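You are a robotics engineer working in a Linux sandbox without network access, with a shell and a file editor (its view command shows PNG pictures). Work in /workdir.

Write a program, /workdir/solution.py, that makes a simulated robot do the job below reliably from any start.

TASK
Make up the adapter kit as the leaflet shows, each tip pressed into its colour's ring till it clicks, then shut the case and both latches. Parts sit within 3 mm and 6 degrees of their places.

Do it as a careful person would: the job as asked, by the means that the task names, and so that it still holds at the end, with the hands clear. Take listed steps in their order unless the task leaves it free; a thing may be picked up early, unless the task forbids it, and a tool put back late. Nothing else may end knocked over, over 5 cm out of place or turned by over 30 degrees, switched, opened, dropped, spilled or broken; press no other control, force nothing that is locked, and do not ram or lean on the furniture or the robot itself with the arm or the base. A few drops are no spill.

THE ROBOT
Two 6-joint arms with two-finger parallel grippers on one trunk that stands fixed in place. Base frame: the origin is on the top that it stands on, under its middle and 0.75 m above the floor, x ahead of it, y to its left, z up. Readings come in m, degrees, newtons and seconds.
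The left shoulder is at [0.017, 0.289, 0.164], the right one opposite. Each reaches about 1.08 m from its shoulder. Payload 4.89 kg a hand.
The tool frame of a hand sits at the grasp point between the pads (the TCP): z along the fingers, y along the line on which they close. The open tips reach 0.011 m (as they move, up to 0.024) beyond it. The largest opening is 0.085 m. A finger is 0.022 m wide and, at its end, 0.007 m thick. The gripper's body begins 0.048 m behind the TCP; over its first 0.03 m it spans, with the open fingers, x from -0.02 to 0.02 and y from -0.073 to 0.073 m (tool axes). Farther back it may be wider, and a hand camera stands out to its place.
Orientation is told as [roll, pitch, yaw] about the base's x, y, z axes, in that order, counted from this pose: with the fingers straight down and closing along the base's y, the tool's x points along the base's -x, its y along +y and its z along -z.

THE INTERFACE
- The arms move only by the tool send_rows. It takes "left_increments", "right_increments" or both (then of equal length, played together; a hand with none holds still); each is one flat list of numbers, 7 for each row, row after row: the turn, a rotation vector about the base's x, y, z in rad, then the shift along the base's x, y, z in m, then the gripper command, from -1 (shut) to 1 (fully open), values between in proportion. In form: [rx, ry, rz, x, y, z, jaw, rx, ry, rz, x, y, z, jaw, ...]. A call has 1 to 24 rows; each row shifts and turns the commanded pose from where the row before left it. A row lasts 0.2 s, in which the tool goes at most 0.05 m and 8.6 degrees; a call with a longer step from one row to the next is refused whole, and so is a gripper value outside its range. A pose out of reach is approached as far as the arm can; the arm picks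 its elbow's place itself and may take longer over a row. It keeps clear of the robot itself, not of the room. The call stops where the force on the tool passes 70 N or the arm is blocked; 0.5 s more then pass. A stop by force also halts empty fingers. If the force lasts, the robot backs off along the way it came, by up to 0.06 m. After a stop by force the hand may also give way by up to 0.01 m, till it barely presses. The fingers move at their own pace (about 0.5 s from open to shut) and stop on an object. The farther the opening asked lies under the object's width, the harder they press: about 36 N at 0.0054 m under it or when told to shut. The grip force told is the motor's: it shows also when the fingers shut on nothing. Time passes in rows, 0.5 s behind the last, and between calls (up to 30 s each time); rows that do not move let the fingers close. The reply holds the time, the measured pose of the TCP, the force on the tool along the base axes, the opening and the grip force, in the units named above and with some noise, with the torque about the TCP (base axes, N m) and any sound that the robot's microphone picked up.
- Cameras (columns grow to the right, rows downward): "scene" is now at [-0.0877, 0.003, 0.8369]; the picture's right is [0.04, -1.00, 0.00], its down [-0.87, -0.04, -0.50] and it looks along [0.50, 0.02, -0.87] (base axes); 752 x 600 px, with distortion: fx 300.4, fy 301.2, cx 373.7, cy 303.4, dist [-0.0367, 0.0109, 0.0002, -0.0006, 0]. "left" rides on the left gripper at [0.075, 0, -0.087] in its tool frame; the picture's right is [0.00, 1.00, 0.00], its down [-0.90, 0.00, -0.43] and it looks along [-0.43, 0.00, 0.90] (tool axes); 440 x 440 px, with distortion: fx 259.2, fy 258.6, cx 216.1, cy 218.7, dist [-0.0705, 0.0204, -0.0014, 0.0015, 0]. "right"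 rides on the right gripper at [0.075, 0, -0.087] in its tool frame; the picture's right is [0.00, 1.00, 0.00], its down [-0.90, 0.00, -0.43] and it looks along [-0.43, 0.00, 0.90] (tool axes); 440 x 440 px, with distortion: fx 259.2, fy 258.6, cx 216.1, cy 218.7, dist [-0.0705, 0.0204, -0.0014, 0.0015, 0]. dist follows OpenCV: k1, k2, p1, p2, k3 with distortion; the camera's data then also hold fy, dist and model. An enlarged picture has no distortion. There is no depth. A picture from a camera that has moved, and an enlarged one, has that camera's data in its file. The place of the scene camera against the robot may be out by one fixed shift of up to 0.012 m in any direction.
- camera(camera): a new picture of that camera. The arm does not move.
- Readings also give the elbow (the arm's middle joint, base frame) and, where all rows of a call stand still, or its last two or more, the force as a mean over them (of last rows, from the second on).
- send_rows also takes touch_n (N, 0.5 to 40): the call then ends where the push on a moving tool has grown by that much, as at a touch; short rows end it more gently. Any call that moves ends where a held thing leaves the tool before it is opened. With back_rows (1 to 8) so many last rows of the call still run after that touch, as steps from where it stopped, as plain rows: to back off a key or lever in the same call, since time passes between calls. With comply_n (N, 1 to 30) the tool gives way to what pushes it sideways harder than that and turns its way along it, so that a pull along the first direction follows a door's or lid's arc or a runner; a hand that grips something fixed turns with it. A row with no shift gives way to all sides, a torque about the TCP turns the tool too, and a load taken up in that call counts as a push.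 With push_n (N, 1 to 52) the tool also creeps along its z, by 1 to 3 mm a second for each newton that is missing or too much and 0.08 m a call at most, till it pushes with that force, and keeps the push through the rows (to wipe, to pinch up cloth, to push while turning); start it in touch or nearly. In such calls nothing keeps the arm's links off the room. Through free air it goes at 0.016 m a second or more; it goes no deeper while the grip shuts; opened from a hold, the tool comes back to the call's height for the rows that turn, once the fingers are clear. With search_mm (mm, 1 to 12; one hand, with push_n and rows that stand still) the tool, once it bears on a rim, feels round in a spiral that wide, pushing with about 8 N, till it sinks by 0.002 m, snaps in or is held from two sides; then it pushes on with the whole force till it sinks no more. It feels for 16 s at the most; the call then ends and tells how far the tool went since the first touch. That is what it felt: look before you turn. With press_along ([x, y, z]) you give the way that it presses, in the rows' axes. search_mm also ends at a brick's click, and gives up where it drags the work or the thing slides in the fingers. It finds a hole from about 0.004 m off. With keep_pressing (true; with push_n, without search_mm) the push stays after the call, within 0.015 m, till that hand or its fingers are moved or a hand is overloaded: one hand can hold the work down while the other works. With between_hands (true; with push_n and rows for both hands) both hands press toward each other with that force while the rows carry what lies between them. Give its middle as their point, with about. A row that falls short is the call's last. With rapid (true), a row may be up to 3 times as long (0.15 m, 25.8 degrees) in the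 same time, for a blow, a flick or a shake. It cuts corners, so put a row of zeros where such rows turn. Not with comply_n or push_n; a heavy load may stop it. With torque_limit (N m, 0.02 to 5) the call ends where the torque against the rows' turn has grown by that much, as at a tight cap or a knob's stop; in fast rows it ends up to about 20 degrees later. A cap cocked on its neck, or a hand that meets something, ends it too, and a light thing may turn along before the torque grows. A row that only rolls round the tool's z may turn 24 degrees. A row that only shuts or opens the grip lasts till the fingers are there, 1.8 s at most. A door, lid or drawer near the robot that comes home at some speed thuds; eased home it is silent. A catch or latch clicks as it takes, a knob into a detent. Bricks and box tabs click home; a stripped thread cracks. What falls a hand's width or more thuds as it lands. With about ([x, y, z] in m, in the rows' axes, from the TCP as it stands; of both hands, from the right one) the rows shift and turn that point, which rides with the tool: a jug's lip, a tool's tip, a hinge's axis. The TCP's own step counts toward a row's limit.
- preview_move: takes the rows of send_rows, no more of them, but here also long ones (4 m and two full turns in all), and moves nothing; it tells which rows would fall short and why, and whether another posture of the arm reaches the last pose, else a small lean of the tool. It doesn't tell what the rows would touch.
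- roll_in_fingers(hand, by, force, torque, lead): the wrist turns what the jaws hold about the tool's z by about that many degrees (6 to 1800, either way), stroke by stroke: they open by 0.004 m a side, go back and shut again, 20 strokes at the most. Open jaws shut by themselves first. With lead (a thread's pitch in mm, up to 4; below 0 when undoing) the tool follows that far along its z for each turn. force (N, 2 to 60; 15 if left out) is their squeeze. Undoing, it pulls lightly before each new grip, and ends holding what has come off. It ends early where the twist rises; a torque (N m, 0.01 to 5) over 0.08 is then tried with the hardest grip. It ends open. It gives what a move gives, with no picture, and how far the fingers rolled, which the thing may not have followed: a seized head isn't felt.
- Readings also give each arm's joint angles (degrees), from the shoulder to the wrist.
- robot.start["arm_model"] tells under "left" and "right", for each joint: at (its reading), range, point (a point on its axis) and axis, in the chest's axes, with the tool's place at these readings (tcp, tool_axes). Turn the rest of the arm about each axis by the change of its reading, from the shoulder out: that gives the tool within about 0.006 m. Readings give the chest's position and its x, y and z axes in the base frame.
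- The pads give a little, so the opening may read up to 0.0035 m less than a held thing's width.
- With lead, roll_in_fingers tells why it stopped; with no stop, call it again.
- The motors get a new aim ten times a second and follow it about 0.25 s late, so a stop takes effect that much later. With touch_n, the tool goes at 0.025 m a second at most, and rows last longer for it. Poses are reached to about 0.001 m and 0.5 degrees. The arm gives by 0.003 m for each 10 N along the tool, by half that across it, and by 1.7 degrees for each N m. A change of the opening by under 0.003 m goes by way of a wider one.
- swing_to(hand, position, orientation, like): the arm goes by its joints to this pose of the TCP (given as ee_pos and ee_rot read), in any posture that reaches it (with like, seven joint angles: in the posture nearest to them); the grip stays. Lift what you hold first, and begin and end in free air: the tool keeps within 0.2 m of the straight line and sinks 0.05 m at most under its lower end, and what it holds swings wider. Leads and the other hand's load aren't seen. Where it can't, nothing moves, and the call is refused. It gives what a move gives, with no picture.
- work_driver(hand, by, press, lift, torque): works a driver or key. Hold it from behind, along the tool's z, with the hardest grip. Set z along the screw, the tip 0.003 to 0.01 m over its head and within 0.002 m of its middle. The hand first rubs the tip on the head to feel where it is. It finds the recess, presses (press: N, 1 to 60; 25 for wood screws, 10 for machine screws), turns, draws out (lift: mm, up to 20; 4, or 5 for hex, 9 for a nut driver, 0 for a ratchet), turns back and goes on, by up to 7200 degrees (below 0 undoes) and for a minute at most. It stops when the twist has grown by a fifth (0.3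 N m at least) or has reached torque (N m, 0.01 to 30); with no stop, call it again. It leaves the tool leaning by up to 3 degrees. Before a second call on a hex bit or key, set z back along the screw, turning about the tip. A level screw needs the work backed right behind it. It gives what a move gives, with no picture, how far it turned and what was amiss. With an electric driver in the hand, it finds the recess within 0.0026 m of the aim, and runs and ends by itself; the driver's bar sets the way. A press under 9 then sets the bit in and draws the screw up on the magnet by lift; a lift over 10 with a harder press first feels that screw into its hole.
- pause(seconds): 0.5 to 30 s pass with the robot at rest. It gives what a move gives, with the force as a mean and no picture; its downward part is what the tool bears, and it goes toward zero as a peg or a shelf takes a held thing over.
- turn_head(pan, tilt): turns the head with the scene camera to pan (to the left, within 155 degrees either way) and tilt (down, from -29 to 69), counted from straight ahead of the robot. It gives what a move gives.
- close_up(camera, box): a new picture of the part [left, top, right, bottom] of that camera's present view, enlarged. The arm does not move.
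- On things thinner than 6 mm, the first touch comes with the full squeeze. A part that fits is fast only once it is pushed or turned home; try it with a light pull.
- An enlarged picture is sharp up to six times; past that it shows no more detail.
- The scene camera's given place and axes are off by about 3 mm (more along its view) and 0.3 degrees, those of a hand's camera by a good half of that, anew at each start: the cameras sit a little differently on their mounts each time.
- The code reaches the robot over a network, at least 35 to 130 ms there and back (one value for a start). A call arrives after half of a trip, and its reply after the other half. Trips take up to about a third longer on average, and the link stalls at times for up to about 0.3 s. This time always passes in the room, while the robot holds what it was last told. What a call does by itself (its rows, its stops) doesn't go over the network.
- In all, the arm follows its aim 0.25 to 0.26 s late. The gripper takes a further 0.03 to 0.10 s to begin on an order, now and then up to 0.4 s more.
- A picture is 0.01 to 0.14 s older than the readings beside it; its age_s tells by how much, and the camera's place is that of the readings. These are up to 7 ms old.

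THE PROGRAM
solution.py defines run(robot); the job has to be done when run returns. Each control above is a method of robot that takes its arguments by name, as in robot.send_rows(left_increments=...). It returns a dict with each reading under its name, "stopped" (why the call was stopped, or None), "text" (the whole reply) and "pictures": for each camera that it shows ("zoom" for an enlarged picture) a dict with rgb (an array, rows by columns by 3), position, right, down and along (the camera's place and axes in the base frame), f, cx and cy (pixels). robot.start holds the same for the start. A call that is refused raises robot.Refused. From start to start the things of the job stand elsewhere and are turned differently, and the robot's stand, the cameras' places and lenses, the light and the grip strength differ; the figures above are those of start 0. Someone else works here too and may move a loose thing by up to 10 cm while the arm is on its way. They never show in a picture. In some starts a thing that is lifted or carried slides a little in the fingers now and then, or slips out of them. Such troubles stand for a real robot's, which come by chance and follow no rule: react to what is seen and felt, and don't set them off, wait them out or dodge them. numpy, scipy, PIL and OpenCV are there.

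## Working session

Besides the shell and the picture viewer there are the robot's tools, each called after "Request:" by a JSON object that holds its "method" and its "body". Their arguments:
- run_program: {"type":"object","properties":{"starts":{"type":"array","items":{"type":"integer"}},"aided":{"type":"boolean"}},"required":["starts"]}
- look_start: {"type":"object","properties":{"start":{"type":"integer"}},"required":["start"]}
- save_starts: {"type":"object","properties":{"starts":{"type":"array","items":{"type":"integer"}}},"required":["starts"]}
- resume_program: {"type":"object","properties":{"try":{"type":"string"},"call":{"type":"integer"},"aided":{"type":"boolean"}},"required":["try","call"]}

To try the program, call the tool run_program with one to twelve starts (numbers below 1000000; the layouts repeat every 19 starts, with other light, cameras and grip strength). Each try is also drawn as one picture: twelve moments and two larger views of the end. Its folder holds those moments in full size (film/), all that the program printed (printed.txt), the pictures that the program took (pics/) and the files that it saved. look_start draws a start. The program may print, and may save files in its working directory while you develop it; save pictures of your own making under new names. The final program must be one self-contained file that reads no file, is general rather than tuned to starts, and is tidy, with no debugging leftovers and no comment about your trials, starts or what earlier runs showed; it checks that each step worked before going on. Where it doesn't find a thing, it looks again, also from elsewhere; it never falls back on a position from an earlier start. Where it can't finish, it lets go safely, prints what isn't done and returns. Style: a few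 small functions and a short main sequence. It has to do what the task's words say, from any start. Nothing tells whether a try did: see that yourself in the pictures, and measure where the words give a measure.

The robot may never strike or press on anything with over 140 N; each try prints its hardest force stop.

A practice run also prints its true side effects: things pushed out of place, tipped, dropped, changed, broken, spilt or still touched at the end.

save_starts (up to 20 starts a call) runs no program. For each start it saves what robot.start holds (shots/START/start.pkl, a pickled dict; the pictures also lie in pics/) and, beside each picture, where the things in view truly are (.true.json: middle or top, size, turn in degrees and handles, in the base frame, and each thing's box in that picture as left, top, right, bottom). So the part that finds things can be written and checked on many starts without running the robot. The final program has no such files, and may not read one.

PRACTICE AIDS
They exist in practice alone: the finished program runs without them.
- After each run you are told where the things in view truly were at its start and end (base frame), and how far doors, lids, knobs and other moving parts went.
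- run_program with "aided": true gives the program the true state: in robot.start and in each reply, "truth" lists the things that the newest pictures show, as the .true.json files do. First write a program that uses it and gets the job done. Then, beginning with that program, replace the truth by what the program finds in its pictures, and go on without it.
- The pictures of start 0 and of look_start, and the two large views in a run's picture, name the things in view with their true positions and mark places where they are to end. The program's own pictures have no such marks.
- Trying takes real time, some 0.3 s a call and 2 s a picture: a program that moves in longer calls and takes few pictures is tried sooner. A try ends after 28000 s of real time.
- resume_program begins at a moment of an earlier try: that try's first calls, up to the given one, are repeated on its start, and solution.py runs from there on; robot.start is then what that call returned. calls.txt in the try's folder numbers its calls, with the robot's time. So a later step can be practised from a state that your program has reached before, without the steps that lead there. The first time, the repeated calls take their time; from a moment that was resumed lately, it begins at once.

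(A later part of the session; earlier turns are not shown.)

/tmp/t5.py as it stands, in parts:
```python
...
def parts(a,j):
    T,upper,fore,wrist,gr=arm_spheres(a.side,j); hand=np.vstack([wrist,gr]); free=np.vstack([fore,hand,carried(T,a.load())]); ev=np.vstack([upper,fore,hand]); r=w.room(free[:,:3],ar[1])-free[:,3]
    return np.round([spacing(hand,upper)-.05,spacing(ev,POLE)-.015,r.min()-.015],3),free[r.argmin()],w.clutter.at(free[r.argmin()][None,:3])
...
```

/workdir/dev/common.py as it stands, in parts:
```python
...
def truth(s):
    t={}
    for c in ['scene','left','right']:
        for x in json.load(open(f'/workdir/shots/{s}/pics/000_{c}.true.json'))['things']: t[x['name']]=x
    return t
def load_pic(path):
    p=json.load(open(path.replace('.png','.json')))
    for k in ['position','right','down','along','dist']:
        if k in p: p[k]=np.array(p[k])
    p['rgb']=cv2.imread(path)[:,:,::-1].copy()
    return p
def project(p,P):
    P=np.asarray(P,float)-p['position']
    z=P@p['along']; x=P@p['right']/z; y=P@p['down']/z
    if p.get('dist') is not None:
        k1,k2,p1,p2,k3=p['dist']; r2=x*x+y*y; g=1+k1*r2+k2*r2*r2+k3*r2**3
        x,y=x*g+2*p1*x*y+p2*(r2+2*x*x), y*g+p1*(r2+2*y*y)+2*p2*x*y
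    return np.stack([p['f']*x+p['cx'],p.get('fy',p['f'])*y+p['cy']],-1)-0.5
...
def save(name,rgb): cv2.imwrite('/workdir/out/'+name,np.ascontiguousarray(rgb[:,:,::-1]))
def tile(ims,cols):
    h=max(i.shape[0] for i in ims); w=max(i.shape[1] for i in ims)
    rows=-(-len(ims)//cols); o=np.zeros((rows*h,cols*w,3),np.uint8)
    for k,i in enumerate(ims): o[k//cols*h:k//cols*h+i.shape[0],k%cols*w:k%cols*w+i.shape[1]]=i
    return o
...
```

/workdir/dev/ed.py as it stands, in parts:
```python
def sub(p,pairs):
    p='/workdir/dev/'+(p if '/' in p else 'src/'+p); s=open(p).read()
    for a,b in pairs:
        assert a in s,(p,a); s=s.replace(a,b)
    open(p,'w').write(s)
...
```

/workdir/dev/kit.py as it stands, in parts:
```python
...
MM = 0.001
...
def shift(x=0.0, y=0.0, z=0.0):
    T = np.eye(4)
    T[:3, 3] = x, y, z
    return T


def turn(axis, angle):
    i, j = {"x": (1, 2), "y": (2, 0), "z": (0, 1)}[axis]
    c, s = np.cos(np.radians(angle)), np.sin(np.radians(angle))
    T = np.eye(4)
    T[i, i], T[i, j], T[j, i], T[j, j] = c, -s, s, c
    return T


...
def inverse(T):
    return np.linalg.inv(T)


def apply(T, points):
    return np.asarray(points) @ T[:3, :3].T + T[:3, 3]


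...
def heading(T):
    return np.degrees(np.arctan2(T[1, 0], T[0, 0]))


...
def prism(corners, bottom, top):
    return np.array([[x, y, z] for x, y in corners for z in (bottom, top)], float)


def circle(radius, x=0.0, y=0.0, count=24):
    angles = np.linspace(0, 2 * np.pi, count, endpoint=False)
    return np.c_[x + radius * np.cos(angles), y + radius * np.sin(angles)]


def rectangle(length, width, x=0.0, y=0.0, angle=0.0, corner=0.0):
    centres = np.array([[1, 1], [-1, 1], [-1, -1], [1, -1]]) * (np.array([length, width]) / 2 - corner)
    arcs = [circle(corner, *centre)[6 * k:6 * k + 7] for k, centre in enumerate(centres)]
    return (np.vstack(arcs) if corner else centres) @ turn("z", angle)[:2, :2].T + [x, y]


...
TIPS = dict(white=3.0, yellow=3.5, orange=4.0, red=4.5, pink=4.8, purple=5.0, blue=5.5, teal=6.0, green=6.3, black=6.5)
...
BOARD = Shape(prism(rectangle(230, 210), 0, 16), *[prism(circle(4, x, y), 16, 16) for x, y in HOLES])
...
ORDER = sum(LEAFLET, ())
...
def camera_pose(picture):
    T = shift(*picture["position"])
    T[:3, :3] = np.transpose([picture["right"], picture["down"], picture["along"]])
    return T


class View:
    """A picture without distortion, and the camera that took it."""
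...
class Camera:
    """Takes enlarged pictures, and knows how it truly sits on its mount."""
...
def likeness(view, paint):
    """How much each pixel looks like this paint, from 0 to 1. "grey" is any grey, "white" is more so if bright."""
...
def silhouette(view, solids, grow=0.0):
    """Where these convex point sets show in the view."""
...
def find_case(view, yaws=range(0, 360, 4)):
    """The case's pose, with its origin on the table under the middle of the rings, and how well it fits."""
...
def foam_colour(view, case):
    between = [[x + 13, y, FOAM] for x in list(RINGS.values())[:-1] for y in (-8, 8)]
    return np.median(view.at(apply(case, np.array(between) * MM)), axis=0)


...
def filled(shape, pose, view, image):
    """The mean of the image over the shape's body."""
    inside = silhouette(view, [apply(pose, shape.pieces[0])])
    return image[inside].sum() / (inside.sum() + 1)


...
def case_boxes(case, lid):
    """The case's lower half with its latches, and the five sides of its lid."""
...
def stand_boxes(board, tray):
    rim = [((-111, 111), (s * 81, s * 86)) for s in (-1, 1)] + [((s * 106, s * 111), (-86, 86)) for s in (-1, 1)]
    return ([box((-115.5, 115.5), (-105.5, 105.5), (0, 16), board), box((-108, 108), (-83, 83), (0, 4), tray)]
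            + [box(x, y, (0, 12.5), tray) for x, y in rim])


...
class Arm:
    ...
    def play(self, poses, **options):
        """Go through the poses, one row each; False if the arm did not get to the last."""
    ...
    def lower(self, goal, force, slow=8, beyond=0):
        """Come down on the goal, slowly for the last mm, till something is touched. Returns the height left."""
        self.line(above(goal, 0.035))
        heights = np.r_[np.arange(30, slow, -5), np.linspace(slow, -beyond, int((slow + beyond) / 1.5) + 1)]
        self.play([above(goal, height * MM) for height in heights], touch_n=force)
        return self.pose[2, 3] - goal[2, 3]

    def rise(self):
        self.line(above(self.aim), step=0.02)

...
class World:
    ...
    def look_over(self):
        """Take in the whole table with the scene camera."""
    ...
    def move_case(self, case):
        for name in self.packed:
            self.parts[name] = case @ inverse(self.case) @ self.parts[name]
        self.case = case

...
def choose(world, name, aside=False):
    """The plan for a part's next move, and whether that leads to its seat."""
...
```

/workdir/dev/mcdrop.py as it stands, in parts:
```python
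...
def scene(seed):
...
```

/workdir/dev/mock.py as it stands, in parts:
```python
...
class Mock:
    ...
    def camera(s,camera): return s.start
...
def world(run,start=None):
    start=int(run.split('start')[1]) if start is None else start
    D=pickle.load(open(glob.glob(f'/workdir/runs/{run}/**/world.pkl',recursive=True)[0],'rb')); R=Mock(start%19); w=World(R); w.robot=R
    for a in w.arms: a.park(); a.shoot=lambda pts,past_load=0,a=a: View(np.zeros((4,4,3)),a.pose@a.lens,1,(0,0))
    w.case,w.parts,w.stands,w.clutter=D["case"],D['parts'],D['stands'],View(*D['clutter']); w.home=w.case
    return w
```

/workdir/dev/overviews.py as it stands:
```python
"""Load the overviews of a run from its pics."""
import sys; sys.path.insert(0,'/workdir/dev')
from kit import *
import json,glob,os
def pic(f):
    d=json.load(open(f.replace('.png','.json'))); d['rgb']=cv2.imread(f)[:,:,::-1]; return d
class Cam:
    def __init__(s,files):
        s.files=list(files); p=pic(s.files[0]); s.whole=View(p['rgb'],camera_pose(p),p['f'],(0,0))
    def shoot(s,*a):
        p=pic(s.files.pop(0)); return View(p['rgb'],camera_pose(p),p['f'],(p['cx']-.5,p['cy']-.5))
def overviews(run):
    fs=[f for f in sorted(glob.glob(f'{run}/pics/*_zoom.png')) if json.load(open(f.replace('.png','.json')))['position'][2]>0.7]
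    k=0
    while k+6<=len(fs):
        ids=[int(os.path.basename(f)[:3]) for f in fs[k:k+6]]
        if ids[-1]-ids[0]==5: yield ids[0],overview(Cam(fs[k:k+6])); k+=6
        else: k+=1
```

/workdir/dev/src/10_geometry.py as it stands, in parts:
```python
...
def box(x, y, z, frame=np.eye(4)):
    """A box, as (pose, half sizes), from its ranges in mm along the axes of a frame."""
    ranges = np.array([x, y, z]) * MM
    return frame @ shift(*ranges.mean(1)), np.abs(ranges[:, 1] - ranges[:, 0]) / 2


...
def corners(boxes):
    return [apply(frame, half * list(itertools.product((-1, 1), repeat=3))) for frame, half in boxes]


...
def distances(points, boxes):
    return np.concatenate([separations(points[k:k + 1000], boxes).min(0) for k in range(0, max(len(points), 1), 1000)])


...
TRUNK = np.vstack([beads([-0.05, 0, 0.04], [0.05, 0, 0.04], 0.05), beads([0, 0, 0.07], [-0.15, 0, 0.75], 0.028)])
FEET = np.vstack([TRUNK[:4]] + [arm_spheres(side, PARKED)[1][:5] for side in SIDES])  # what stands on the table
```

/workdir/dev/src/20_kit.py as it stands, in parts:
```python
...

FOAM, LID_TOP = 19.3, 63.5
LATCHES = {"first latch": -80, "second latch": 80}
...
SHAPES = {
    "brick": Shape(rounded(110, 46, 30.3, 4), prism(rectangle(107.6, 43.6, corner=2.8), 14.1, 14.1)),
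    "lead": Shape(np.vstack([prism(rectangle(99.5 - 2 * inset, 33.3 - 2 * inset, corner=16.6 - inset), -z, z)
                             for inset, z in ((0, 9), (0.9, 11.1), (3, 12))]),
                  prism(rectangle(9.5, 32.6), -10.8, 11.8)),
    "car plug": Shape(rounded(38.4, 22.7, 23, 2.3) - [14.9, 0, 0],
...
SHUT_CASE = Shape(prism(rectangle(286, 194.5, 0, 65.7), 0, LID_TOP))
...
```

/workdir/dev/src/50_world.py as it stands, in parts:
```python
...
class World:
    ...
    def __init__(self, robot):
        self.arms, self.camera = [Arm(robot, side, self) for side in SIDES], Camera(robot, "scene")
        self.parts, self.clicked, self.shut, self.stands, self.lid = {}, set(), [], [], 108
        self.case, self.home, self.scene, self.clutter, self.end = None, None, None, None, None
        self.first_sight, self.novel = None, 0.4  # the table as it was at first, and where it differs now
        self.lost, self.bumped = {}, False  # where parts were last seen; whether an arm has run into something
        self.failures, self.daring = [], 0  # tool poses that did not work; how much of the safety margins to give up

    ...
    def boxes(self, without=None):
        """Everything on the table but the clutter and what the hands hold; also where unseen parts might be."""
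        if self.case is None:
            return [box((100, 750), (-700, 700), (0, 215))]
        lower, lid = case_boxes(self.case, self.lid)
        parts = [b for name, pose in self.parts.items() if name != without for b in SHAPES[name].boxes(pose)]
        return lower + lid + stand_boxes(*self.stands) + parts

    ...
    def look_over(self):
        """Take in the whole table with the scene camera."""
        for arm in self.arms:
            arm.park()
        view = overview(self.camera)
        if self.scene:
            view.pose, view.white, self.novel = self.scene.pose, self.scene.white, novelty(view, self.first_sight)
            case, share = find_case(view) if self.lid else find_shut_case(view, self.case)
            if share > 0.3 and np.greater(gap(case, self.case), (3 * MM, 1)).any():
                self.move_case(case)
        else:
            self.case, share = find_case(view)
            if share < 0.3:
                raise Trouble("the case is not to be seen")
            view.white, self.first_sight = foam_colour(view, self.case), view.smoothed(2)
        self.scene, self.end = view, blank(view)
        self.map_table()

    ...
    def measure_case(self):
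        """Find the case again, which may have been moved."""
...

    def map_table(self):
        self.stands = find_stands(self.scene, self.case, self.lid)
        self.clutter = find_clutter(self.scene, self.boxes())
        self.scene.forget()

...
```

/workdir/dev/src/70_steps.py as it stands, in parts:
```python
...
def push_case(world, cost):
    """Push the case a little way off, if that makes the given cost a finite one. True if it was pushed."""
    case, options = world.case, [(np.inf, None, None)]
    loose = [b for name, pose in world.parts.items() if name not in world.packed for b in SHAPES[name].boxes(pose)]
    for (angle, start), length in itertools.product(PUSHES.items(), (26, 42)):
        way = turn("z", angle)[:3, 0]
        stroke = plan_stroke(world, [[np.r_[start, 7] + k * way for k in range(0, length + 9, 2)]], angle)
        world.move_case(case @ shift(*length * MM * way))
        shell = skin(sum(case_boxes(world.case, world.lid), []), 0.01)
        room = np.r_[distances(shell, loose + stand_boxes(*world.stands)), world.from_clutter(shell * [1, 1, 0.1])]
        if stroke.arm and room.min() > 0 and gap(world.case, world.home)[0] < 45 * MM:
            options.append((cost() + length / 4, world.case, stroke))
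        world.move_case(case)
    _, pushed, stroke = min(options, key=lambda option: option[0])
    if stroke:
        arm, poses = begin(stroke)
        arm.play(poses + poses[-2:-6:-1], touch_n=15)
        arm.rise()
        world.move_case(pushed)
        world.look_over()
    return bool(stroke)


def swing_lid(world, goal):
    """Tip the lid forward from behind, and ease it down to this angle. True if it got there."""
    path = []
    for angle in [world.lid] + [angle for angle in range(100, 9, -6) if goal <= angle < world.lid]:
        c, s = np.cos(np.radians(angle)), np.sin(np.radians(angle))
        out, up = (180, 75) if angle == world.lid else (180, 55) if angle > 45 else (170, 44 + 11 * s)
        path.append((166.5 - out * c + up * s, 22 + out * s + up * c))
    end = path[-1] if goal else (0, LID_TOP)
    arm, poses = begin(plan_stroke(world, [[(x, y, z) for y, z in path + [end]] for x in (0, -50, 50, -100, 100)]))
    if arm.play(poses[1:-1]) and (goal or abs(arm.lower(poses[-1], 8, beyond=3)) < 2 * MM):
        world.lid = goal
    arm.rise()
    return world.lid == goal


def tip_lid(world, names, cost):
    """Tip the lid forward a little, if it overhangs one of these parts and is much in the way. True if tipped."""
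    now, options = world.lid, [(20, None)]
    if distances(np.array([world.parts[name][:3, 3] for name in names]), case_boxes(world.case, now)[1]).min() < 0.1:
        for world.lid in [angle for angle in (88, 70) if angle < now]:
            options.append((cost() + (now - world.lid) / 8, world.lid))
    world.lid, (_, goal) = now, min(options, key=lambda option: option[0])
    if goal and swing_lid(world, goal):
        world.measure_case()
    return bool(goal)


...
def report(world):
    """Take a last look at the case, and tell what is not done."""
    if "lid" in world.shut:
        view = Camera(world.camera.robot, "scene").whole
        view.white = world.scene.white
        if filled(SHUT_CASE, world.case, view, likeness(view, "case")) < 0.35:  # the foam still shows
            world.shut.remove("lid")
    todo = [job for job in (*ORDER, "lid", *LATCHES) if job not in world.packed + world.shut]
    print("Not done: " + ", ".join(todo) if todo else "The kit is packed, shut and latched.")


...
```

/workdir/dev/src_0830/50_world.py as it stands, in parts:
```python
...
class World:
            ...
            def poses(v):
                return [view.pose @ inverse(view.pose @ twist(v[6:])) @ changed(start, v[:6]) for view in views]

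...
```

View /workdir/out/o.png

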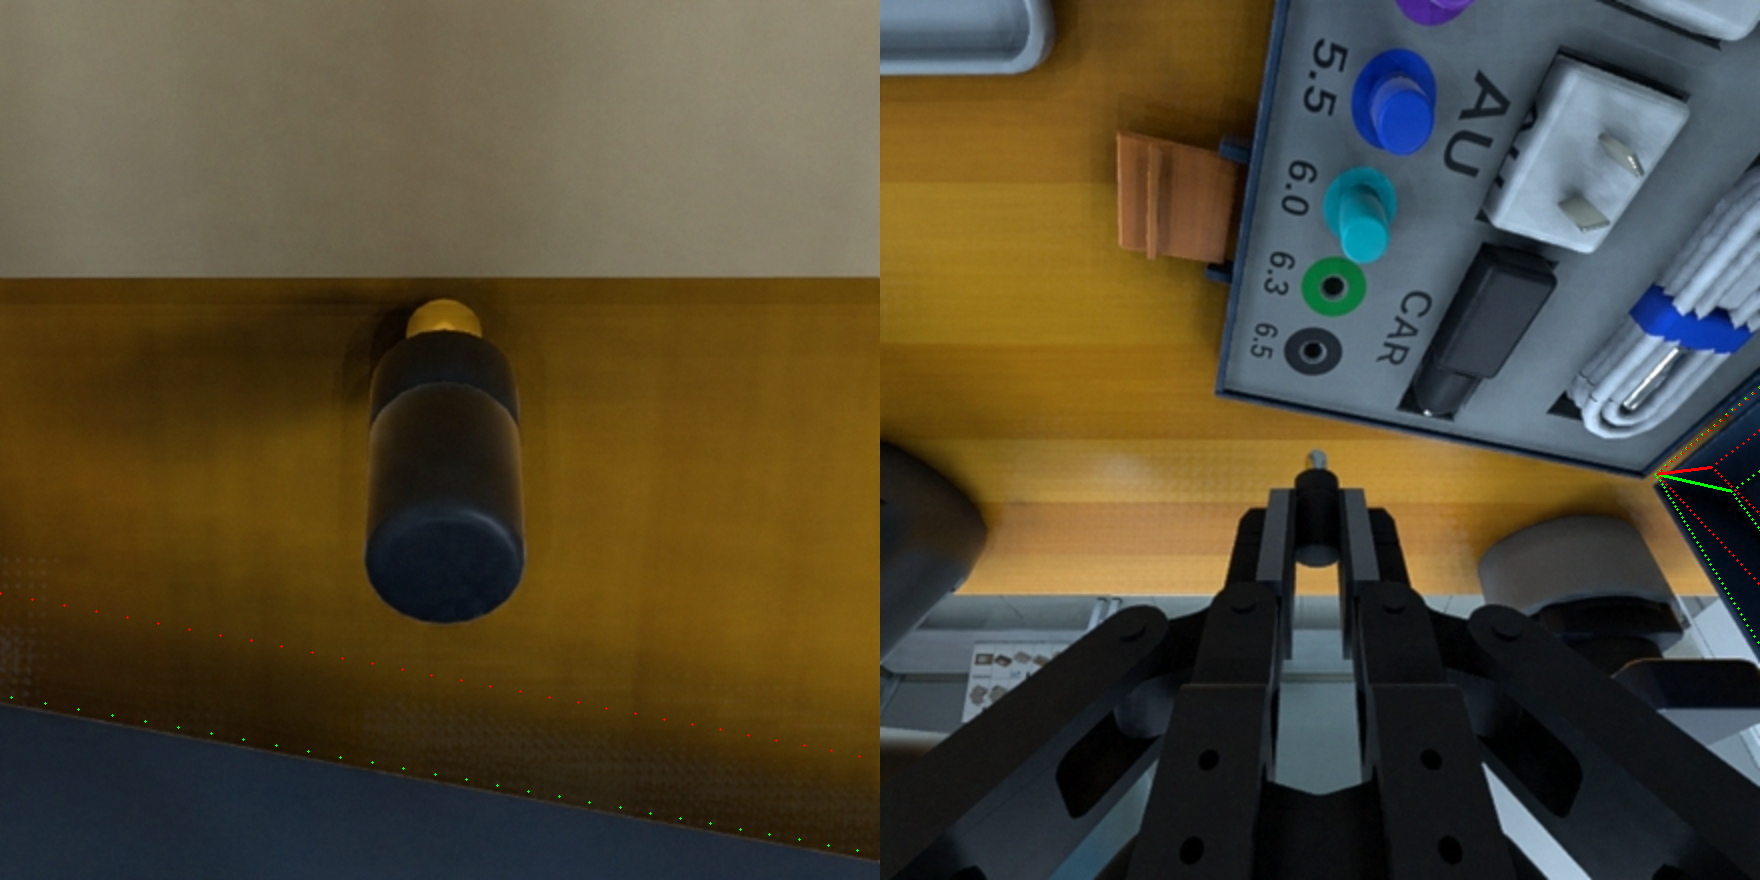

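```bash
cd /workdir/dev; export OMP_NUM_THREADS=1; cat > /tmp/c.py <<'E'
import sys; sys.path.insert(0,'/workdir/dev')
from common import *
ps=[load_pic('/workdir/runs/037_start104/pics/427_right.png'),load_pic('/workdir/runs/037_start104/pics/428_left.png'),load_pic('/workdir/runs/036_start104/pics/437_zoom.png'),load_pic('/workdir/runs/036_start104/pics/453_zoom.png'),load_pic('/workdir/runs/036_start104/pics/003_scene.png'),load_pic('/workdir/runs/036_start104/pics/479_zoom.png')]
ims=[]
for p in ps:
    c=project(p,[0.02,0,0.05]); d=np.linalg.norm(p['position']-[0.02,0,0.05]); r=0.13*p['f']/d; k=290/r
    M=np.array([[k,0,290-k*c[0]],[0,k,290-k*c[1]]]); im=cv2.warpAffine(np.clip(p['rgb']*2.0,0,255).astype('uint8'),M,(580,580),flags=cv2.INTER_CUBIC)
    for P,col in (([0,0,0],(255,0,0)),([0.05,0,0],(0,255,0)),([0.1,0,0],(0,255,255)),([0,0,0.1],(255,255,0))):
        u=project(p,P)*k+M[:,2]; cv2.circle(im,tuple(int(x) for x in u),3,col,-1)
    print(p['position'],M[0,0],M[:,2]); ims.append(im)
save('o.png',tile(ims,3))
E
python3 /tmp/c.py
```

```text
[ 0.2133 -0.1548  0.3732] 3.5042396369393374 [-1066.02797291  -343.46855407]
[0.1056 0.2589 0.6925] 6.006987334837966 [-306.95368303 -329.80514981]
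[0.2768 0.1556 0.1635] 2.95653561989918 [-773.23128169 -623.56028427]
[-0.0905 -0.0062  0.8346] 1.1429605355833614 [-147.6926338  -409.41354659]
[-0.0904 -0.0062  0.8346] 5.054496347642386 [-1558.35428403 -1882.60755006]
[-0.0904 -0.0062  0.8346] 1.1429404285616183 [-147.65126177 -409.65337599]
```

View /workdir/out/o.png

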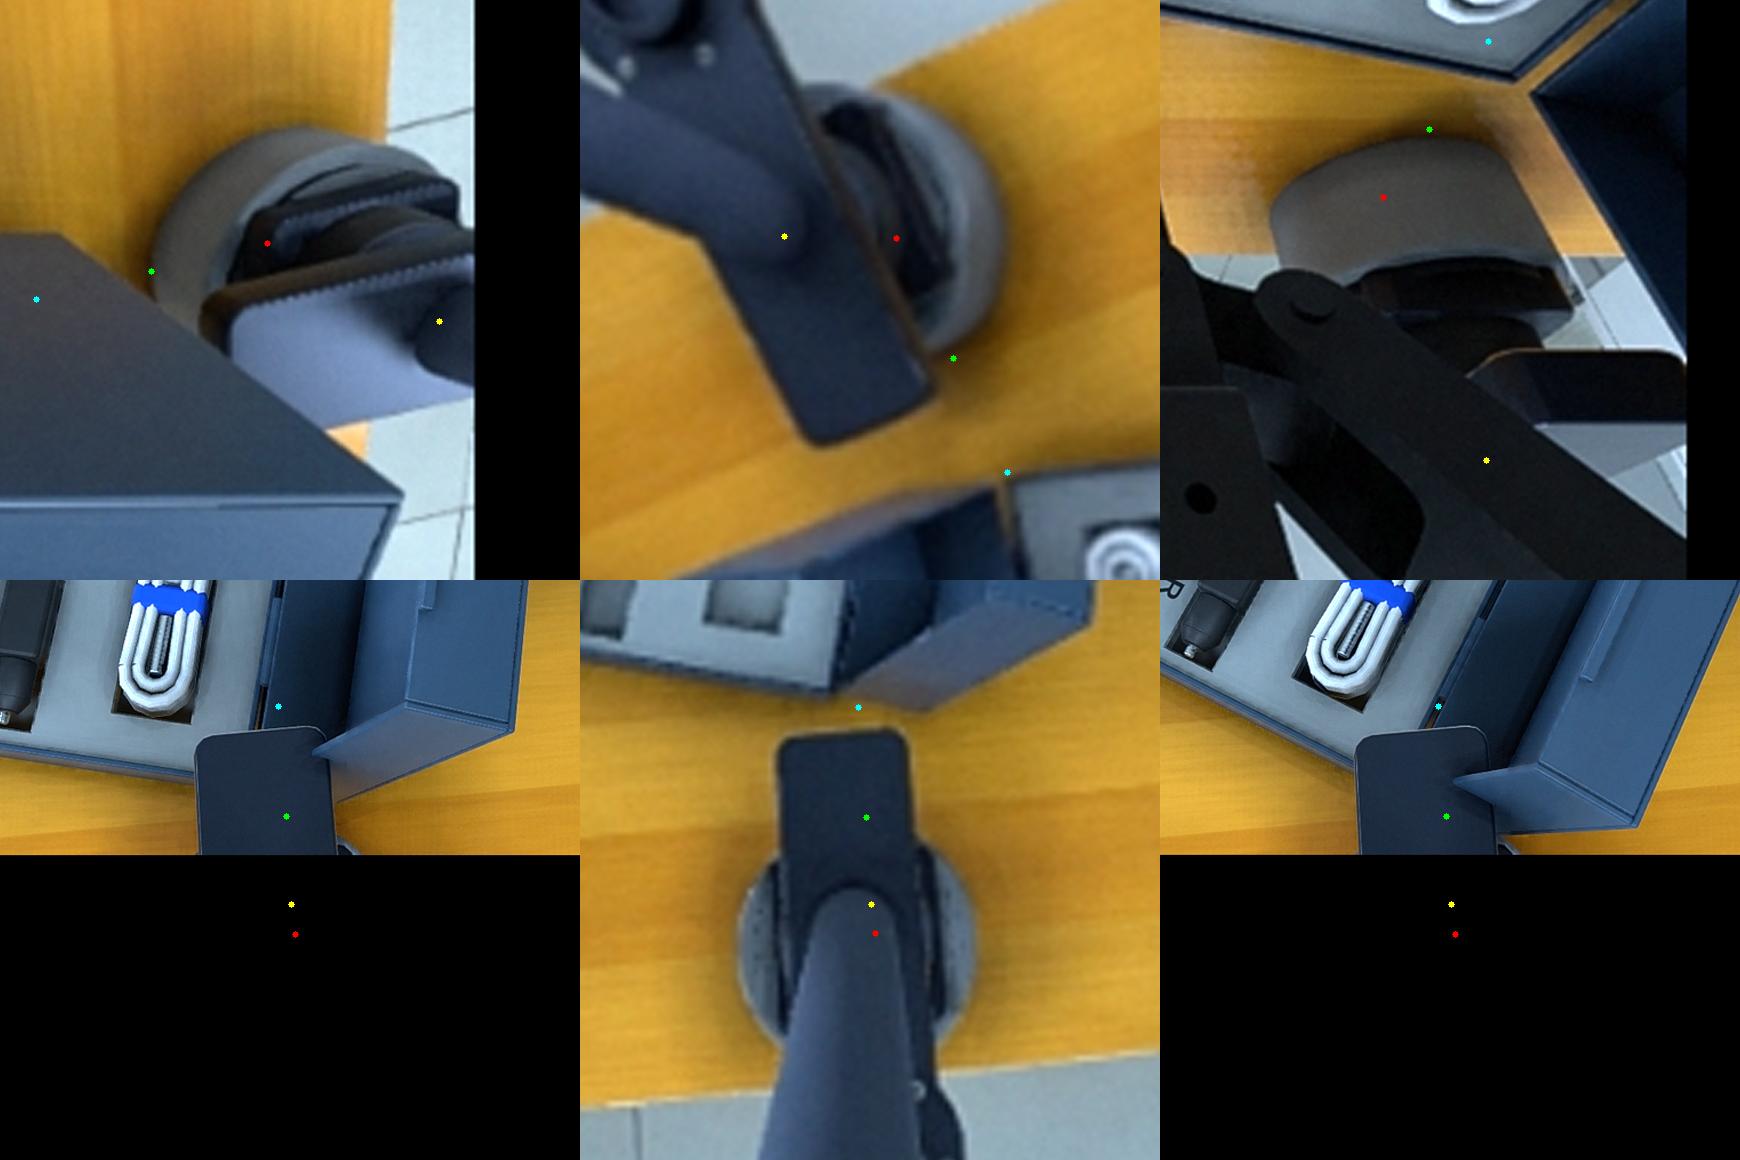

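```bash
cd /workdir/dev; export OMP_NUM_THREADS=1
cat > /tmp/d.py <<'E'
import sys; sys.path.insert(0,'/workdir/dev')
from common import *
from scipy.optimize import least_squares
a=load_pic('/workdir/runs/037_start104/pics/427_right.png'); b=load_pic('/workdir/runs/037_start104/pics/428_left.png'); c=load_pic('/workdir/runs/036_start104/pics/437_zoom.png')
ua=lambda x,y:(np.array([x,y])-[-1066.03,-343.47])/3.5042; ub=lambda x,y:(np.array([x-580,y])-[-306.95,-329.8])/6.007; uc=lambda x,y:(np.array([x-1160,y])-[-773.2,-623.6])/2.9565
for obs in ([(a,ua(225,312)),(b,ub(812,455))],[(b,ub(945,398)),(c,uc(1545,422))]):
    r=least_squares(lambda P:np.concatenate([project(p,P)-u for p,u in obs]),[0.06,0,0.08]); print(r.x,r.fun)
for s in (9,28,47,104,123):
    try: t=truth(s); print(s,[(n,t[n].get('centre') or t[n].get('middle'),t[n].get('yaw')) for n in ('kit case','green barrel tip','black barrel tip') if n in t])
    except Exception as e: print(s,'-')
E
python3 /tmp/d.py; ls /workdir/runs/off; cat blocked.py getworld.py near.py
```

```text
[ 0.07256414 -0.0245177   0.10506381] [ 0.83085237 -0.50470828  1.57662296  1.14312107]
[0.07313691 0.0230218  0.10822884] [-2.44323331  3.02186244 -1.13434767  0.13405151]
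9 [('kit case', [0.275, 0.067, 0.011], 165.0), ('green barrel tip', [0.395, -0.11, 0.006], 176.0)]
28 -
47 -
104 -
123 -
0
1
10
11
12
13
14
15
16
17
18
2
3
4
5
6
7
8
9
9b
AU7
blocked.pkl
brick16
car13
m
purple15
red10
t
"model spacing at every reply of the given runs; lists the blocked ones"
import sys,pickle,glob,re
from kit import *
def pose(r,side):
    T=shift(*r[side+'_ee_pos']); T[:3,:3]=Rotation.from_euler('xyz',r[side+'_ee_rot'],degrees=True).as_matrix(); return T@DOWN
out=[]
for f in sorted(sum([glob.glob(f'/workdir/runs/{p}/tape.pkl') for p in sys.argv[1:]],[])):
    try: st,calls=pickle.load(open(f,'rb'))
    except Exception as e: continue
    prev=st
    for k,(n,a,r) in enumerate(calls):
        if n!='send_rows': continue
        side='left' if 'left_increments' in a else 'right'; oth='right' if side=='left' else 'left'
        rows=np.reshape(a[side+'_increments'],(-1,7)); T=pose(prev,side); qo=arm_joints(oth,pose(r,oth),12)
        m=re.search(r'row (\d+): ([^;)]*)',r['text']) if 'out of reach' in r['text'] else None
        if qo is None: prev=r; continue
        O=arm_spheres(oth,qo)[1:]; 
        for i,row in enumerate(rows):
            T=changed(T,np.r_[row[3:6],row[:3]]); q=arm_joints(side,T,12)
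            if m and i+1>int(m[1]): break
            if q is None: continue
            S=arm_spheres(side,q)[1:]
            M=np.array([[spacing(x,y) for y in O] for x in S])
            bad=bool(m and i+1==int(m[1]))
            if M.min()<0.07 or bad: out.append((f.split('/')[-2],k+1,i+1,side,q,qo,bad,m[2] if bad else '',M))
        prev=r
pickle.dump(out,open('/workdir/runs/off/blocked.pkl','wb'))
for o in out:
    if o[6]: print(o[0],o[1],o[2],o[3],o[4].round(0),o[5].round(0),o[7],round(o[8].min(),4),np.unravel_index(o[8].argmin(),(4,4)))
ok=[o for o in out if not o[6]]
print(len(ok))
for o in sorted(ok,key=lambda o:o[8].min())[:40]: print('ok',o[0],o[1],o[2],o[3],o[4].round(0),round(o[8].min(),4),[int(x) for x in np.unravel_index(o[8].argmin(),(4,4))])
"getworld.py RUN UNTIL NAME: save the world of a run at a call as runs/off/NAME/world.pkl"
import sys,pickle,os,replay
run,until,name=sys.argv[1],int(sys.argv[2]),sys.argv[3]
g=replay.load(run); w=replay.go(g,run,quiet=True,until=until); c=w.clutter
os.makedirs(f'/workdir/runs/off/{name}',exist_ok=True)
pickle.dump(dict(case=w.case,parts=w.parts,stands=w.stands,clutter=(c.rgb,c.pose,c.f,c.centre)),open(f'/workdir/runs/off/{name}/world.pkl','wb'))
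from diag import *
def nearest(w,n,count=25,only=lambda g:True):
    A=Access(w,n,w.parts[n],TAKING); res=[]; G=grips(n); print(np.isfinite(A.leaning).sum())
    for k,sp in np.argwhere(np.isfinite(A.leaning)):
        if not only(G[k]): continue
        T=A.poses[sp]@G[k].tool; wd=G[k].width; B=A.near+[BOTTOM]
        def g(T,op):
            s=separations(apply(T,gripper_skin(op)),B); i,j=np.unravel_index(s.argmin(),s.shape); return round(s.min()*1000,1),int(i),np.round(gripper_skin(op)[j]*1000).astype(int).tolist()
        m=min([g(T,wd),g(T,wd+0.005)]+[g(above(T,h),wd+0.005) for h in (0.012,0.03,0.06)])
        res.append((m,k,sp))
    for m,k,sp in sorted(res,reverse=True)[:count]:
        T=A.poses[sp]@G[k].tool; arms=[]
        for arm in w.arms:
            q=[arm_joints(arm.side,x) for x in (T,above(T))]
            if all(x is not None for x in q):
                a,b=[terms(arm,x,arm.other(True),A.boxes) for x in q]; t={x:min(a[x],b[x]) for x in a}; key=min(t,key=t.get); arms.append((arm.side,key,round(t[key]*1000)))
        print(m,round(G[k].cost,1),G[k].width,np.round(T[:3,2],2),round(w.from_clutter(apply(T,gripper_skin(0.02))).min()*1000),arms)
if __name__=='__main__':
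    w=world('off/9',9)
    for m in ORDER[:ORDER.index('green')]: w.parts[m]=w.case@seat(m)
    w.parts['green']=shift(0.395,-0.11,0.006)@turn('z',176+90)@turn('y',90)@shift(z=0.005)
    nearest(w,'green')
```

Request:
{"method": "save_starts", "body": {"starts": [28,47,104]}}

```text
shots/28: start.pkl, pics/000_scene.true.json, pics/000_right.true.json, pics/000_left.true.json
shots/47: start.pkl, pics/000_scene.true.json, pics/000_right.true.json, pics/000_left.true.json
shots/104: start.pkl, pics/000_scene.true.json, pics/000_right.true.json, pics/000_left.true.json
```

```bash
cd /workdir/dev; export OMP_NUM_THREADS=1; cat > /tmp/e.py <<'E'
import sys; sys.path.insert(0,'/workdir/dev')
from mock import *
import time
for s in (9,28,47,104):
    t=truth(s); print(s,[(n,t[n].get('centre') or t[n].get('middle'),t[n].get('yaw')) for n in ('kit case','green barrel tip','black barrel tip') if n in t])
w=world('off/9b',9)
w.clicked=set(TIPS)
print([n for n in ORDER if n not in w.packed], w.case[:3,3],heading(w.case), w.parts['green'][:3,3], w.parts['green'][:3,2], w.stands[0][:3,3],heading(w.stands[0]))
print('green in case frame',apply(inverse(w.case),w.parts['green'][:3,3])*1000, 'board corners',np.round(apply(inverse(w.case)@w.stands[0],BOARD.pieces[0][::2])*1000))
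print('plate', np.round(apply(inverse(w.case),[[0.073,0.025,0.107],[0.073,-0.025,0.107],[0,0,0]])*1000))
print('tray', np.round(apply(inverse(w.case)@w.stands[1],prism(rectangle(220,170),0,0)[::2]*MM)*1000))
case=w.case
def trial(a):
    lid,dx,dy,rot=a
    w.lid=lid; w.move_case(case@shift(dx*MM,dy*MM)@shift(0,0.062)@turn('z',rot)@shift(0,-0.062))
    out=[]
    for w.daring in (0,0.012):
        p,seats=choose(w,'green'); out.append((round(p.cost,1),seats))
    print(a,out,flush=True)
from multiprocessing import Pool
opts=[(lid,dx,dy,r) for lid in (108,88,70) for dx,dy,r in ((0,0,0),(20,0,0),(28,0,0),(35,0,0),(0,-25,0),(0,-42,0),(20,-30,0),(0,0,10),(0,-15,10))]
Pool(2).map(trial,opts,1)
E
time python3 /tmp/e.py
```

```text
9 [('kit case', [0.275, 0.067, 0.011], 165.0), ('green barrel tip', [0.395, -0.11, 0.006], 176.0)]
28 [('kit case', [0.275, 0.067, 0.011], 165.0)]
47 [('kit case', [0.275, 0.067, 0.011], 165.0), ('green barrel tip', [0.395, -0.11, 0.006], 176.0)]
104 [('kit case', [0.275, 0.067, 0.011], 165.0), ('green barrel tip', [0.395, -0.11, 0.006], 176.0)]
['green'] [ 2.89573620e-01  1.26037940e-01 -3.92258578e-10] 165.44409662906037 [ 0.39540891 -0.10461398  0.00595   ] [8.66484804e-02 9.96238948e-01 1.03215978e-11] [ 3.29508848e-01 -2.49775698e-01  1.78381017e-10] -90.09000574612574
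green in case frame [-160.4067569   196.64965681    5.94999891] board corners [[-264.  439.    0.]
 [-206.  216.    0.]
 [  -3.  269.    0.]
 [ -60.  491.    0.]]
plate [[184. 152. 107.]
 [172. 201. 107.]
 [249. 195.   0.]]
tray [[  58.  -83.    0.]
 [-154. -141.    0.]
 [-110. -305.    0.]
 [ 102. -248.    0.]]
(108, 0, 0, 0) [(inf, False), (inf, False)]
(108, 20, 0, 0) [(np.float64(61.9), False), (np.float64(61.9), False)]
(108, 28, 0, 0) [(np.float64(61.1), False), (np.float64(61.1), False)]
(108, 0, -25, 0) [(inf, False), (inf, False)]
(108, 0, -42, 0) [(np.float64(55.5), False), (np.float64(55.5), False)]
(108, 35, 0, 0) [(np.float64(13.3), False), (np.float64(12.8), False)]
(108, 0, 0, 10) [(inf, False), (inf, False)]
(108, 0, -15, 10) [(np.float64(64.1), False), (np.float64(64.1), False)]
(108, 20, -30, 0) [(np.float64(52.6), False), (np.float64(52.6), False)]
(88, 0, 0, 0) [(inf, False), (inf, False)]
(88, 20, 0, 0) [(np.float64(52.5), False), (np.float64(52.5), False)]
(88, 28, 0, 0) [(np.float64(52.4), False), (np.float64(52.4), False)]
(88, 35, 0, 0) [(np.float64(51.8), False), (np.float64(51.8), False)]
(88, 0, -25, 0) [(np.float64(52.3), False), (np.float64(52.3), False)]
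(88, 0, -42, 0) [(np.float64(49.9), False), (np.float64(49.9), False)]
(88, 20, -30, 0) [(np.float64(50.0), False), (np.float64(50.0), False)]
(88, 0, 0, 10) [(np.float64(52.5), False), (np.float64(52.5), False)]
(70, 0, 0, 0) [(inf, False), (inf, False)]
(88, 0, -15, 10) [(np.float64(50.1), False), (np.float64(50.1), False)]
(70, 20, 0, 0) [(np.float64(51.5), False), (np.float64(51.5), False)]
(70, 28, 0, 0) [(np.float64(51.0), False), (np.float64(51.0), False)]
(70, 35, 0, 0) [(np.float64(49.7), False), (np.float64(49.7), False)]
(70, 0, -25, 0) [(np.float64(49.8), False), (np.float64(49.8), False)]
(70, 0, -42, 0) [(np.float64(48.3), False), (np.float64(48.3), False)]
(70, 20, -30, 0) [(np.float64(48.5), False), (np.float64(48.5), False)]
(70, 0, 0, 10) [(np.float64(49.9), False), (np.float64(49.9), False)]
(70, 0, -15, 10) [(np.float64(48.8), False), (np.float64(48.8), False)]
real	4m58.475s
user	9m29.626s
sys	0m13.057s
```

```bash
cd /workdir/dev; cp -r src src_2110; cat ed.py; sed -n 140,269p src/34_find.py
```

```text
def sub(p,pairs):
    p='/workdir/dev/'+(p if '/' in p else 'src/'+p); s=open(p).read()
    for a,b in pairs:
        assert a in s,(p,a); s=s.replace(a,b)
    open(p,'w').write(s)
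def between(p,a,b,new):
    p='/workdir/dev/'+(p if '/' in p else 'src/'+p); s=open(p).read(); i=s.index(a); j=s.index(b,i+1) if b else len(s)
    open(p,'w').write(s[:i]+new+s[j:])
        points, normals, _ = outline(shape, shift(*near) @ rotation, view, 2.5 * rim.pixel_size(near))
        x, y = (np.rint(rim.project(near + apply(rotation, points))).astype(int) + low).T
        ways = np.rint(np.arctan2(normals[:, 1], normals[:, 0]) * 8 / np.pi).astype(int) % 16
        yield (windows[ways, y, x].sum(0) / (len(points) + 5)).ravel()[cells]


def guesses(shape, views, masks, spots, turns, covers):
    """Poses around these spots, in these turns, at which the shape's outline suits the views; the best ones first."""
    pitch, scores, poses = np.linalg.norm(np.ptp(shape.points, axis=0)) / 40, [], []
    small = [rims(view, mask, view.pixel_size(spots[0]) / pitch) for view, mask in zip(views, masks)]
    grid = np.mgrid[-0.024:0.024:pitch, -0.024:0.024:pitch, 0.004:0.056:pitch].reshape(3, -1).T
    for near in spots:
        places = grid[np.hypot(*grid.T[:2]) < 0.024] + near * [1, 1, 0]
        close = [b for b in covers if distances(near[None], [b])[0] < 0.04]
        places = places[distances(places, close + [BOTTOM]) > -3 * MM]
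        for rotation, *each in zip(turns, *[votes(shape, *pair, near, turns, places) for pair in zip(views, small)]):
            total = sum(each)
            scores.append(total.max())
            poses.append(shift(*places[total.argmax()]) @ rotation)
    order = np.argsort(scores)[::-1][:200]
    scores, poses = np.array(scores)[order], np.array(poses)[order]
    crowd = np.tril(np.linalg.norm(poses[:, None, :3, 3] - poses[:, :3, 3], axis=2) < 6 * pitch).sum(1)
    return list(poses[np.argsort(-scores * 0.99 ** crowd)])


def rests(name):
    """The turns in which a part may be met, as far as its outline tells them apart."""
    if name not in (*TIPS, *HEADS):
        return [turn("z", yaw) for yaw in range(0, 360 if name == "car plug" else 180, 5)]
    leans = [turn("z", way) @ turn("y", tilt) for tilt in range(0, 91, 15)
             for way in np.linspace(0, 360, int(24 * np.sin(np.radians(tilt))) + 1, endpoint=False)]
    return [lean @ turn("z", spin) for lean in leans for spin in range(0, 90, 13 if name in HEADS else 90)]


def paint_of(name):
    return name if name in TIPS else "black" if name == "car plug" else "white"


def filled(shape, pose, view, image):
    """The mean of the image over the shape's body."""
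    inside = silhouette(view, [apply(pose, shape.pieces[0])])
    return image[inside].sum() / (inside.sum() + 1)


def rate(name, pose, views, covers):
    """How well the views bear out that this part is at this pose, from 0 to 1."""
    shape, hits = SHAPES[name], np.zeros((2, 2))
    for view in views:
        points, normals, owners = outline(shape, pose, view, 0.5 * MM, covers)
        if len(points):
            size = view.pixel_size(pose[:3, 3])
            offsets, clear = nearest_edges(view, view.project(apply(pose, points)), normals, max(0.7 * MM / size, 2))
            found = clear * np.exp(-(offsets * size / (0.45 * MM)) ** 2)
            hits += [[found[part].sum(), part.sum()] for part in (owners == 0, owners > 0)]
    edges = hits[:, 0] / (hits[:, 1] + 30)
    colour = np.mean([filled(shape, pose, view, likeness(view, paint_of(name))) for view in views])
    return edges[:len(shape.pieces)].mean() * min(colour / 0.35, 1)


def credible(name, pose, boxes):
    """How far one can believe in a part at this pose, from 0 to 1: it rests on something and passes through nothing."""
    points, boxes = apply(pose, SHAPES[name].points), list(boxes) + [BOTTOM]
    gaps = separations(np.vstack([points, (points + pose[:3, 3]) / 2]), boxes).min(1) / MM
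    solid = [half[:2].min() < 0.05 for _, half in boxes]  # the wide ones have pockets and holes
    sunk = ramp(distances(pose[None, :3, 3], boxes)[0] / MM, -2, 1) if name in TIPS else 1
    return (ramp(gaps.min(), 8, 4) * ramp(gaps[-1], -4, -1.5) * ramp(gaps[solid].min(initial=0), -8, -4)) * sunk


def flats(shape, pose, within, boxes):
    """Poses near the given one in which the shape lies flat on the table, or on or in one of the boxes."""
    floors = [(frame[2, 3] + half[2], (abs(apply(inverse(frame), pose[:3, 3])) - half)[:2].max())
              for frame, half in boxes if half[:2].min() > 0.05 and frame[2, 2] > 0.99]
    tops = [top for top, outside in floors if outside < 0.008] + [0] * all(outside > -0.008 for _, outside in floors)
    levels = np.array(tops + [top - 11 * MM for top in tops if top > 0.017])
    axis = np.abs(pose[2, :3]).argmax()
    up = np.sign(pose[2, axis]) * pose[:3, axis]
    if np.ptp(shape.points[:, 0]) < 15 * MM and axis != 2:  # a tip lies on any side
        up = np.array([0, 0, 1]) - pose[2, 2] * pose[:3, 2]
    axle, angle = np.cross(up, [0, 0, 1]) + 1e-12, angle_between(up, [0, 0, 1])
    pose = changed(pose, np.r_[0, 0, 0, axle / np.linalg.norm(axle) * np.radians(angle)])
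    rises = levels - apply(pose, shape.points)[:, 2].min()
    return [shift(z=rise) @ pose for rise in rises if abs(rise) < within * MM and angle < 3 * within]


Fit = collections.namedtuple("Fit", "score name pose spread")


def best(fits, count):
    return sorted(fits, key=lambda f: -f.score)[:count]


def recognise(names, views, near, covers=(), wide=False):
    """The best fit to two or more views of one of these like parts near this pose, and its lead over other readings."""
    name = names[0]
    shape, masks = HEAD_BODY if name in HEADS else SHAPES[name], [likeness(view, paint_of(name)) for view in views]

    def attempt(name, start, spread, reaches=(3, 2, 1.3, 0.8)):
        pose, shares = refine(SHAPES.get(name, shape), start, views, spread, reaches, covers)
        score = rate(name, pose, views, covers) * credible(name, pose, covers) if name else np.mean(shares)
        return Fit(score * (1.1 if spread is FLAT else 1), name, pose, spread)

    def variants(starts):
        if name not in HEADS:
            ends = [np.eye(4)] + [turn("y", 180)] * (name in TIPS)
            return [attempt(name, pose @ T, spread, (4, 3, 2, 1.3, 0.8)) for pose, spread in starts for T in ends]
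        bodies = best([attempt(None, *start, (4, 3, 2, 1.3, 0.8)) for start in starts], 3)
        turns = [turn("x", flip) @ turn("z", spin) for flip in (0, 180) for spin in (0, 90, 180, 270)]
        return [attempt(head, body.pose @ T, body.spread) for body in bodies for T in turns for head in names
                if (head in ("UK", "AU") or T[:2, 0].sum() > 0)
                and apply(body.pose @ T, SHAPES[head].points)[:, 2].min() > -6 * MM]

    spots = near[:3, 3] + np.vstack([np.zeros(3), np.c_[circle(0.04, count=6), np.zeros(6)]])[:7 if wide else 1]
    guessed = [near] + guesses(shape, views, masks, spots, rests(name), covers)
    level = [near] + [pose for pose in guessed[1:] if abs(pose[2, :3]).max() > 0.99]
    fits, chance = [], np.random.default_rng(len(views))
    jolts = np.repeat([np.ptp(shape.points, axis=0).max() / 30, 0.07], 3)
    for k in range(3):
        fits += variants([(pose, FREE) for pose in guessed[7 * k:7 * k + 7]]
                         + [(flat, FLAT) for pose in level[3 * k:3 * k + 3] for flat in flats(shape, pose, 7, covers)])
        for _ in range(3):
            fits += [attempt(f.name, changed(f.pose, chance.normal(size=6) * np.minimum(f.spread, jolts)), f.spread)
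                     for f in best(fits, 3)]
        if not 0.2 < best(fits + [Fit(0, name, near, FREE)], 1)[0].score / TYPICAL[kind(name)] < 0.88:
            break
    for f in best(fits, 1):
        lying = [attempt(f.name, flat, FLAT, (2, 1.3, 0.8, 0.6)) for flat in flats(SHAPES[f.name], f.pose, 2.5, covers)]
        fits += [g._replace(score=max(g.score, f.score + 0.001)) for g in best(lying, 1) if g.score > 0.75 * f.score]
    top, *others = best(fits + [Fit(0, name, near, FREE)] * 2, len(fits) + 2)
    rivals = [f.score for f in others if f.name != top.name or misfit(top.name, f.pose, top.pose)[1] > 45]
    return top, top.score - max(rivals, default=0)
```

```bash
cd /workdir/dev; export OMP_NUM_THREADS=1; python3 - <<'E'
from ed import *
sub('10_geometry.py',[("FEET = np.vstack(","PEDESTAL = [box((-48, 48), (-48, 48), (0, 30)), box((-100, 73), (-26, 26), (0, 108))]  # the trunk's foot\nFEET = np.vstack(")])
sub('50_world.py',[
("self.parts, self.clicked, self.shut, self.stands, self.lid = {}, set(), [], [], 108\n",
 "self.parts, self.clicked, self.shut, self.stands = {}, set(), [], []\n        self.lid, self.swung = WIDE_OPEN, False  # the lid's angle, and whether a hand has worked it\n"),
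("""                self.move_case(case)
        else:
            self.case, share""","""                self.move_case(case)
            if self.swung:
                self.measure_lid()
        else:
            self.case, share"""),
("""    def map_table(self):""","""    def measure_lid(self):
        \"\"\"See whether the lid stands as it is believed to, or else how far it is open.\"\"\"
        lids = {angle: corners(case_boxes(self.case, angle)[1]) for angle in range(0, WIDE_OPEN + 1, 3)}
        view = self.camera.shoot(self.camera.whole.pose, np.vstack(sum(lids.values(), [])))
        view.pose, view.white = shift(*self.scene.eye - view.eye) @ view.pose, self.scene.white
        seen = max(lids, key=lambda angle: (likeness(view, "case")[silhouette(view, lids[angle])] - 0.5).sum())
        if abs(seen - self.lid) > 7:
            self.lid = seen

    def map_table(self):""")])
sub('20_kit.py',[("FOAM, LID_TOP = 19.3, 63.5","FOAM, LID_TOP, WIDE_OPEN = 19.3, 63.5, 108")])
sub('70_steps.py',[
("""    loose = [b for name, pose in world.parts.items() if name not in world.packed for b in SHAPES[name].boxes(pose)]
""","""    others = [b for name, pose in world.parts.items() if name not in world.packed for b in SHAPES[name].boxes(pose)]
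    others += stand_boxes(*world.stands) + PEDESTAL
"""),
("(26, 42)","(22, 42)"),
("distances(shell, loose + stand_boxes(*world.stands))","distances(shell, others)"),
("""    if arm.play(poses[1:-1]) and (goal or abs(arm.lower(poses[-1], 8, beyond=3)) < 2 * MM):
        world.lid = goal
    arm.rise()
    return world.lid == goal
""","""    there = arm.play(poses[1:-1]) and (goal > 0 or abs(arm.lower(poses[-1], 8, beyond=3)) < 2 * MM)
    world.lid, world.swung = goal if there else world.lid, True
    arm.rise()
    return there
"""),
("""    if goal and swing_lid(world, goal):
        world.measure_case()
""","""    if goal:
        swing_lid(world, goal)
        world.look_over()
"""),
("""        view = Camera(world.camera.robot, "scene").whole
        view.white = world.scene.white
        if filled(SHUT_CASE, world.case, view, likeness(view, "case")) < 0.35:  # the foam still shows
            world.shut.remove("lid")
""","""        world.measure_lid()
        if world.lid > 20:
            world.shut.remove("lid")
""")])
E
./build.sh; awk 'length>120' src/*.py
cat > /tmp/f.py <<'E'
import sys; sys.path.insert(0,'/workdir/dev')
from overviews import *
import re
# whole scene pictures: final (shut) and first (open)
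for run in sorted(glob.glob('/workdir/runs/036_start*')):
    ov=list(overviews(run)); v=ov[0][1]; case,_=find_case(v); white=foam_colour(v,case); res=[]
    last,_=find_case(ov[-1][1]); 
    fs=sorted(glob.glob(run+'/pics/*_scene.png'))
    for f,c in [(fs[1],case)]+[(fs[-1],last)]*(len(fs)>2):
        p=pic(f); K=np.array([[p.get('fx',p['f']),0,p['cx']-.5],[0,p.get('fy',p['f']),p['cy']-.5],[0,0,1]])
        rgb=cv2.undistort(np.ascontiguousarray(p['rgb']),K,np.array(p['dist']))
        view=View(rgb,camera_pose(p),p['f'],(p['cx']-.5,p['cy']-.5),white=white)
        sc={a:(likeness(view,'case')[silhouette(view,corners(case_boxes(c,a)[1]))]-0.5).sum() for a in range(0,109,3)}
        res.append((max(sc,key=sc.get),[int(sc[a]) for a in (0,12,30,69,87,99,108)]))
    print(run[-3:],res,flush=True)
E
python3 /tmp/f.py
```

```text
100 [(93, [-2504, -2110, -1314, 1223, 1993, 2077, 1944]), (12, [1235, 1380, 527, -1413, -2349, -2686, -2829])]
101 [(99, [-2453, -2070, -1289, 1256, 2202, 2538, 2435]), (12, [1187, 1366, 527, -1392, -2303, -2636, -2772])]
102 [(99, [-4228, -3646, -2284, 2029, 3331, 3699, 3495]), (12, [1137, 1385, 353, -2456, -4016, -4613, -4872])]
103 [(99, [-3908, -3303, -2043, 1910, 3369, 3840, 3668]), (12, [2220, 2435, 1026, -2162, -3543, -4112, -4320])]
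104 [(105, [-4876, -4857, -4521, -2274, -360, 1274, 1781])]
105 [(99, [-3247, -2824, -1868, 1445, 2693, 3141, 3017]), (12, [1853, 1996, 851, -1761, -3035, -3517, -3706])]
106 [(99, [-2947, -2551, -1655, 1366, 2488, 2917, 2782]), (12, [1673, 1817, 801, -1553, -2626, -3043, -3234])]
107 [(99, [-4579, -3984, -2656, 1883, 3600, 4224, 4071]), (12, [2120, 2350, 902, -2303, -3917, -4605, -4904])]
108 [(102, [-3216, -2833, -1883, 1376, 2606, 3096, 2985]), (12, [1951, 2086, 973, -1686, -2852, -3353, -3590])]
109 [(99, [-4527, -3899, -2589, 2034, 3675, 4294, 4127]), (12, [2367, 2523, 995, -2513, -4198, -4893, -5190])]
110 [(102, [-4086, -3531, -2337, 1791, 3301, 3932, 3804]), (12, [2309, 2508, 1117, -2008, -3475, -4037, -4309])]
111 [(102, [-3346, -2954, -1934, 1442, 2692, 3261, 3163]), (12, [1706, 1944, 904, -1617, -2821, -3319, -3506])]
```

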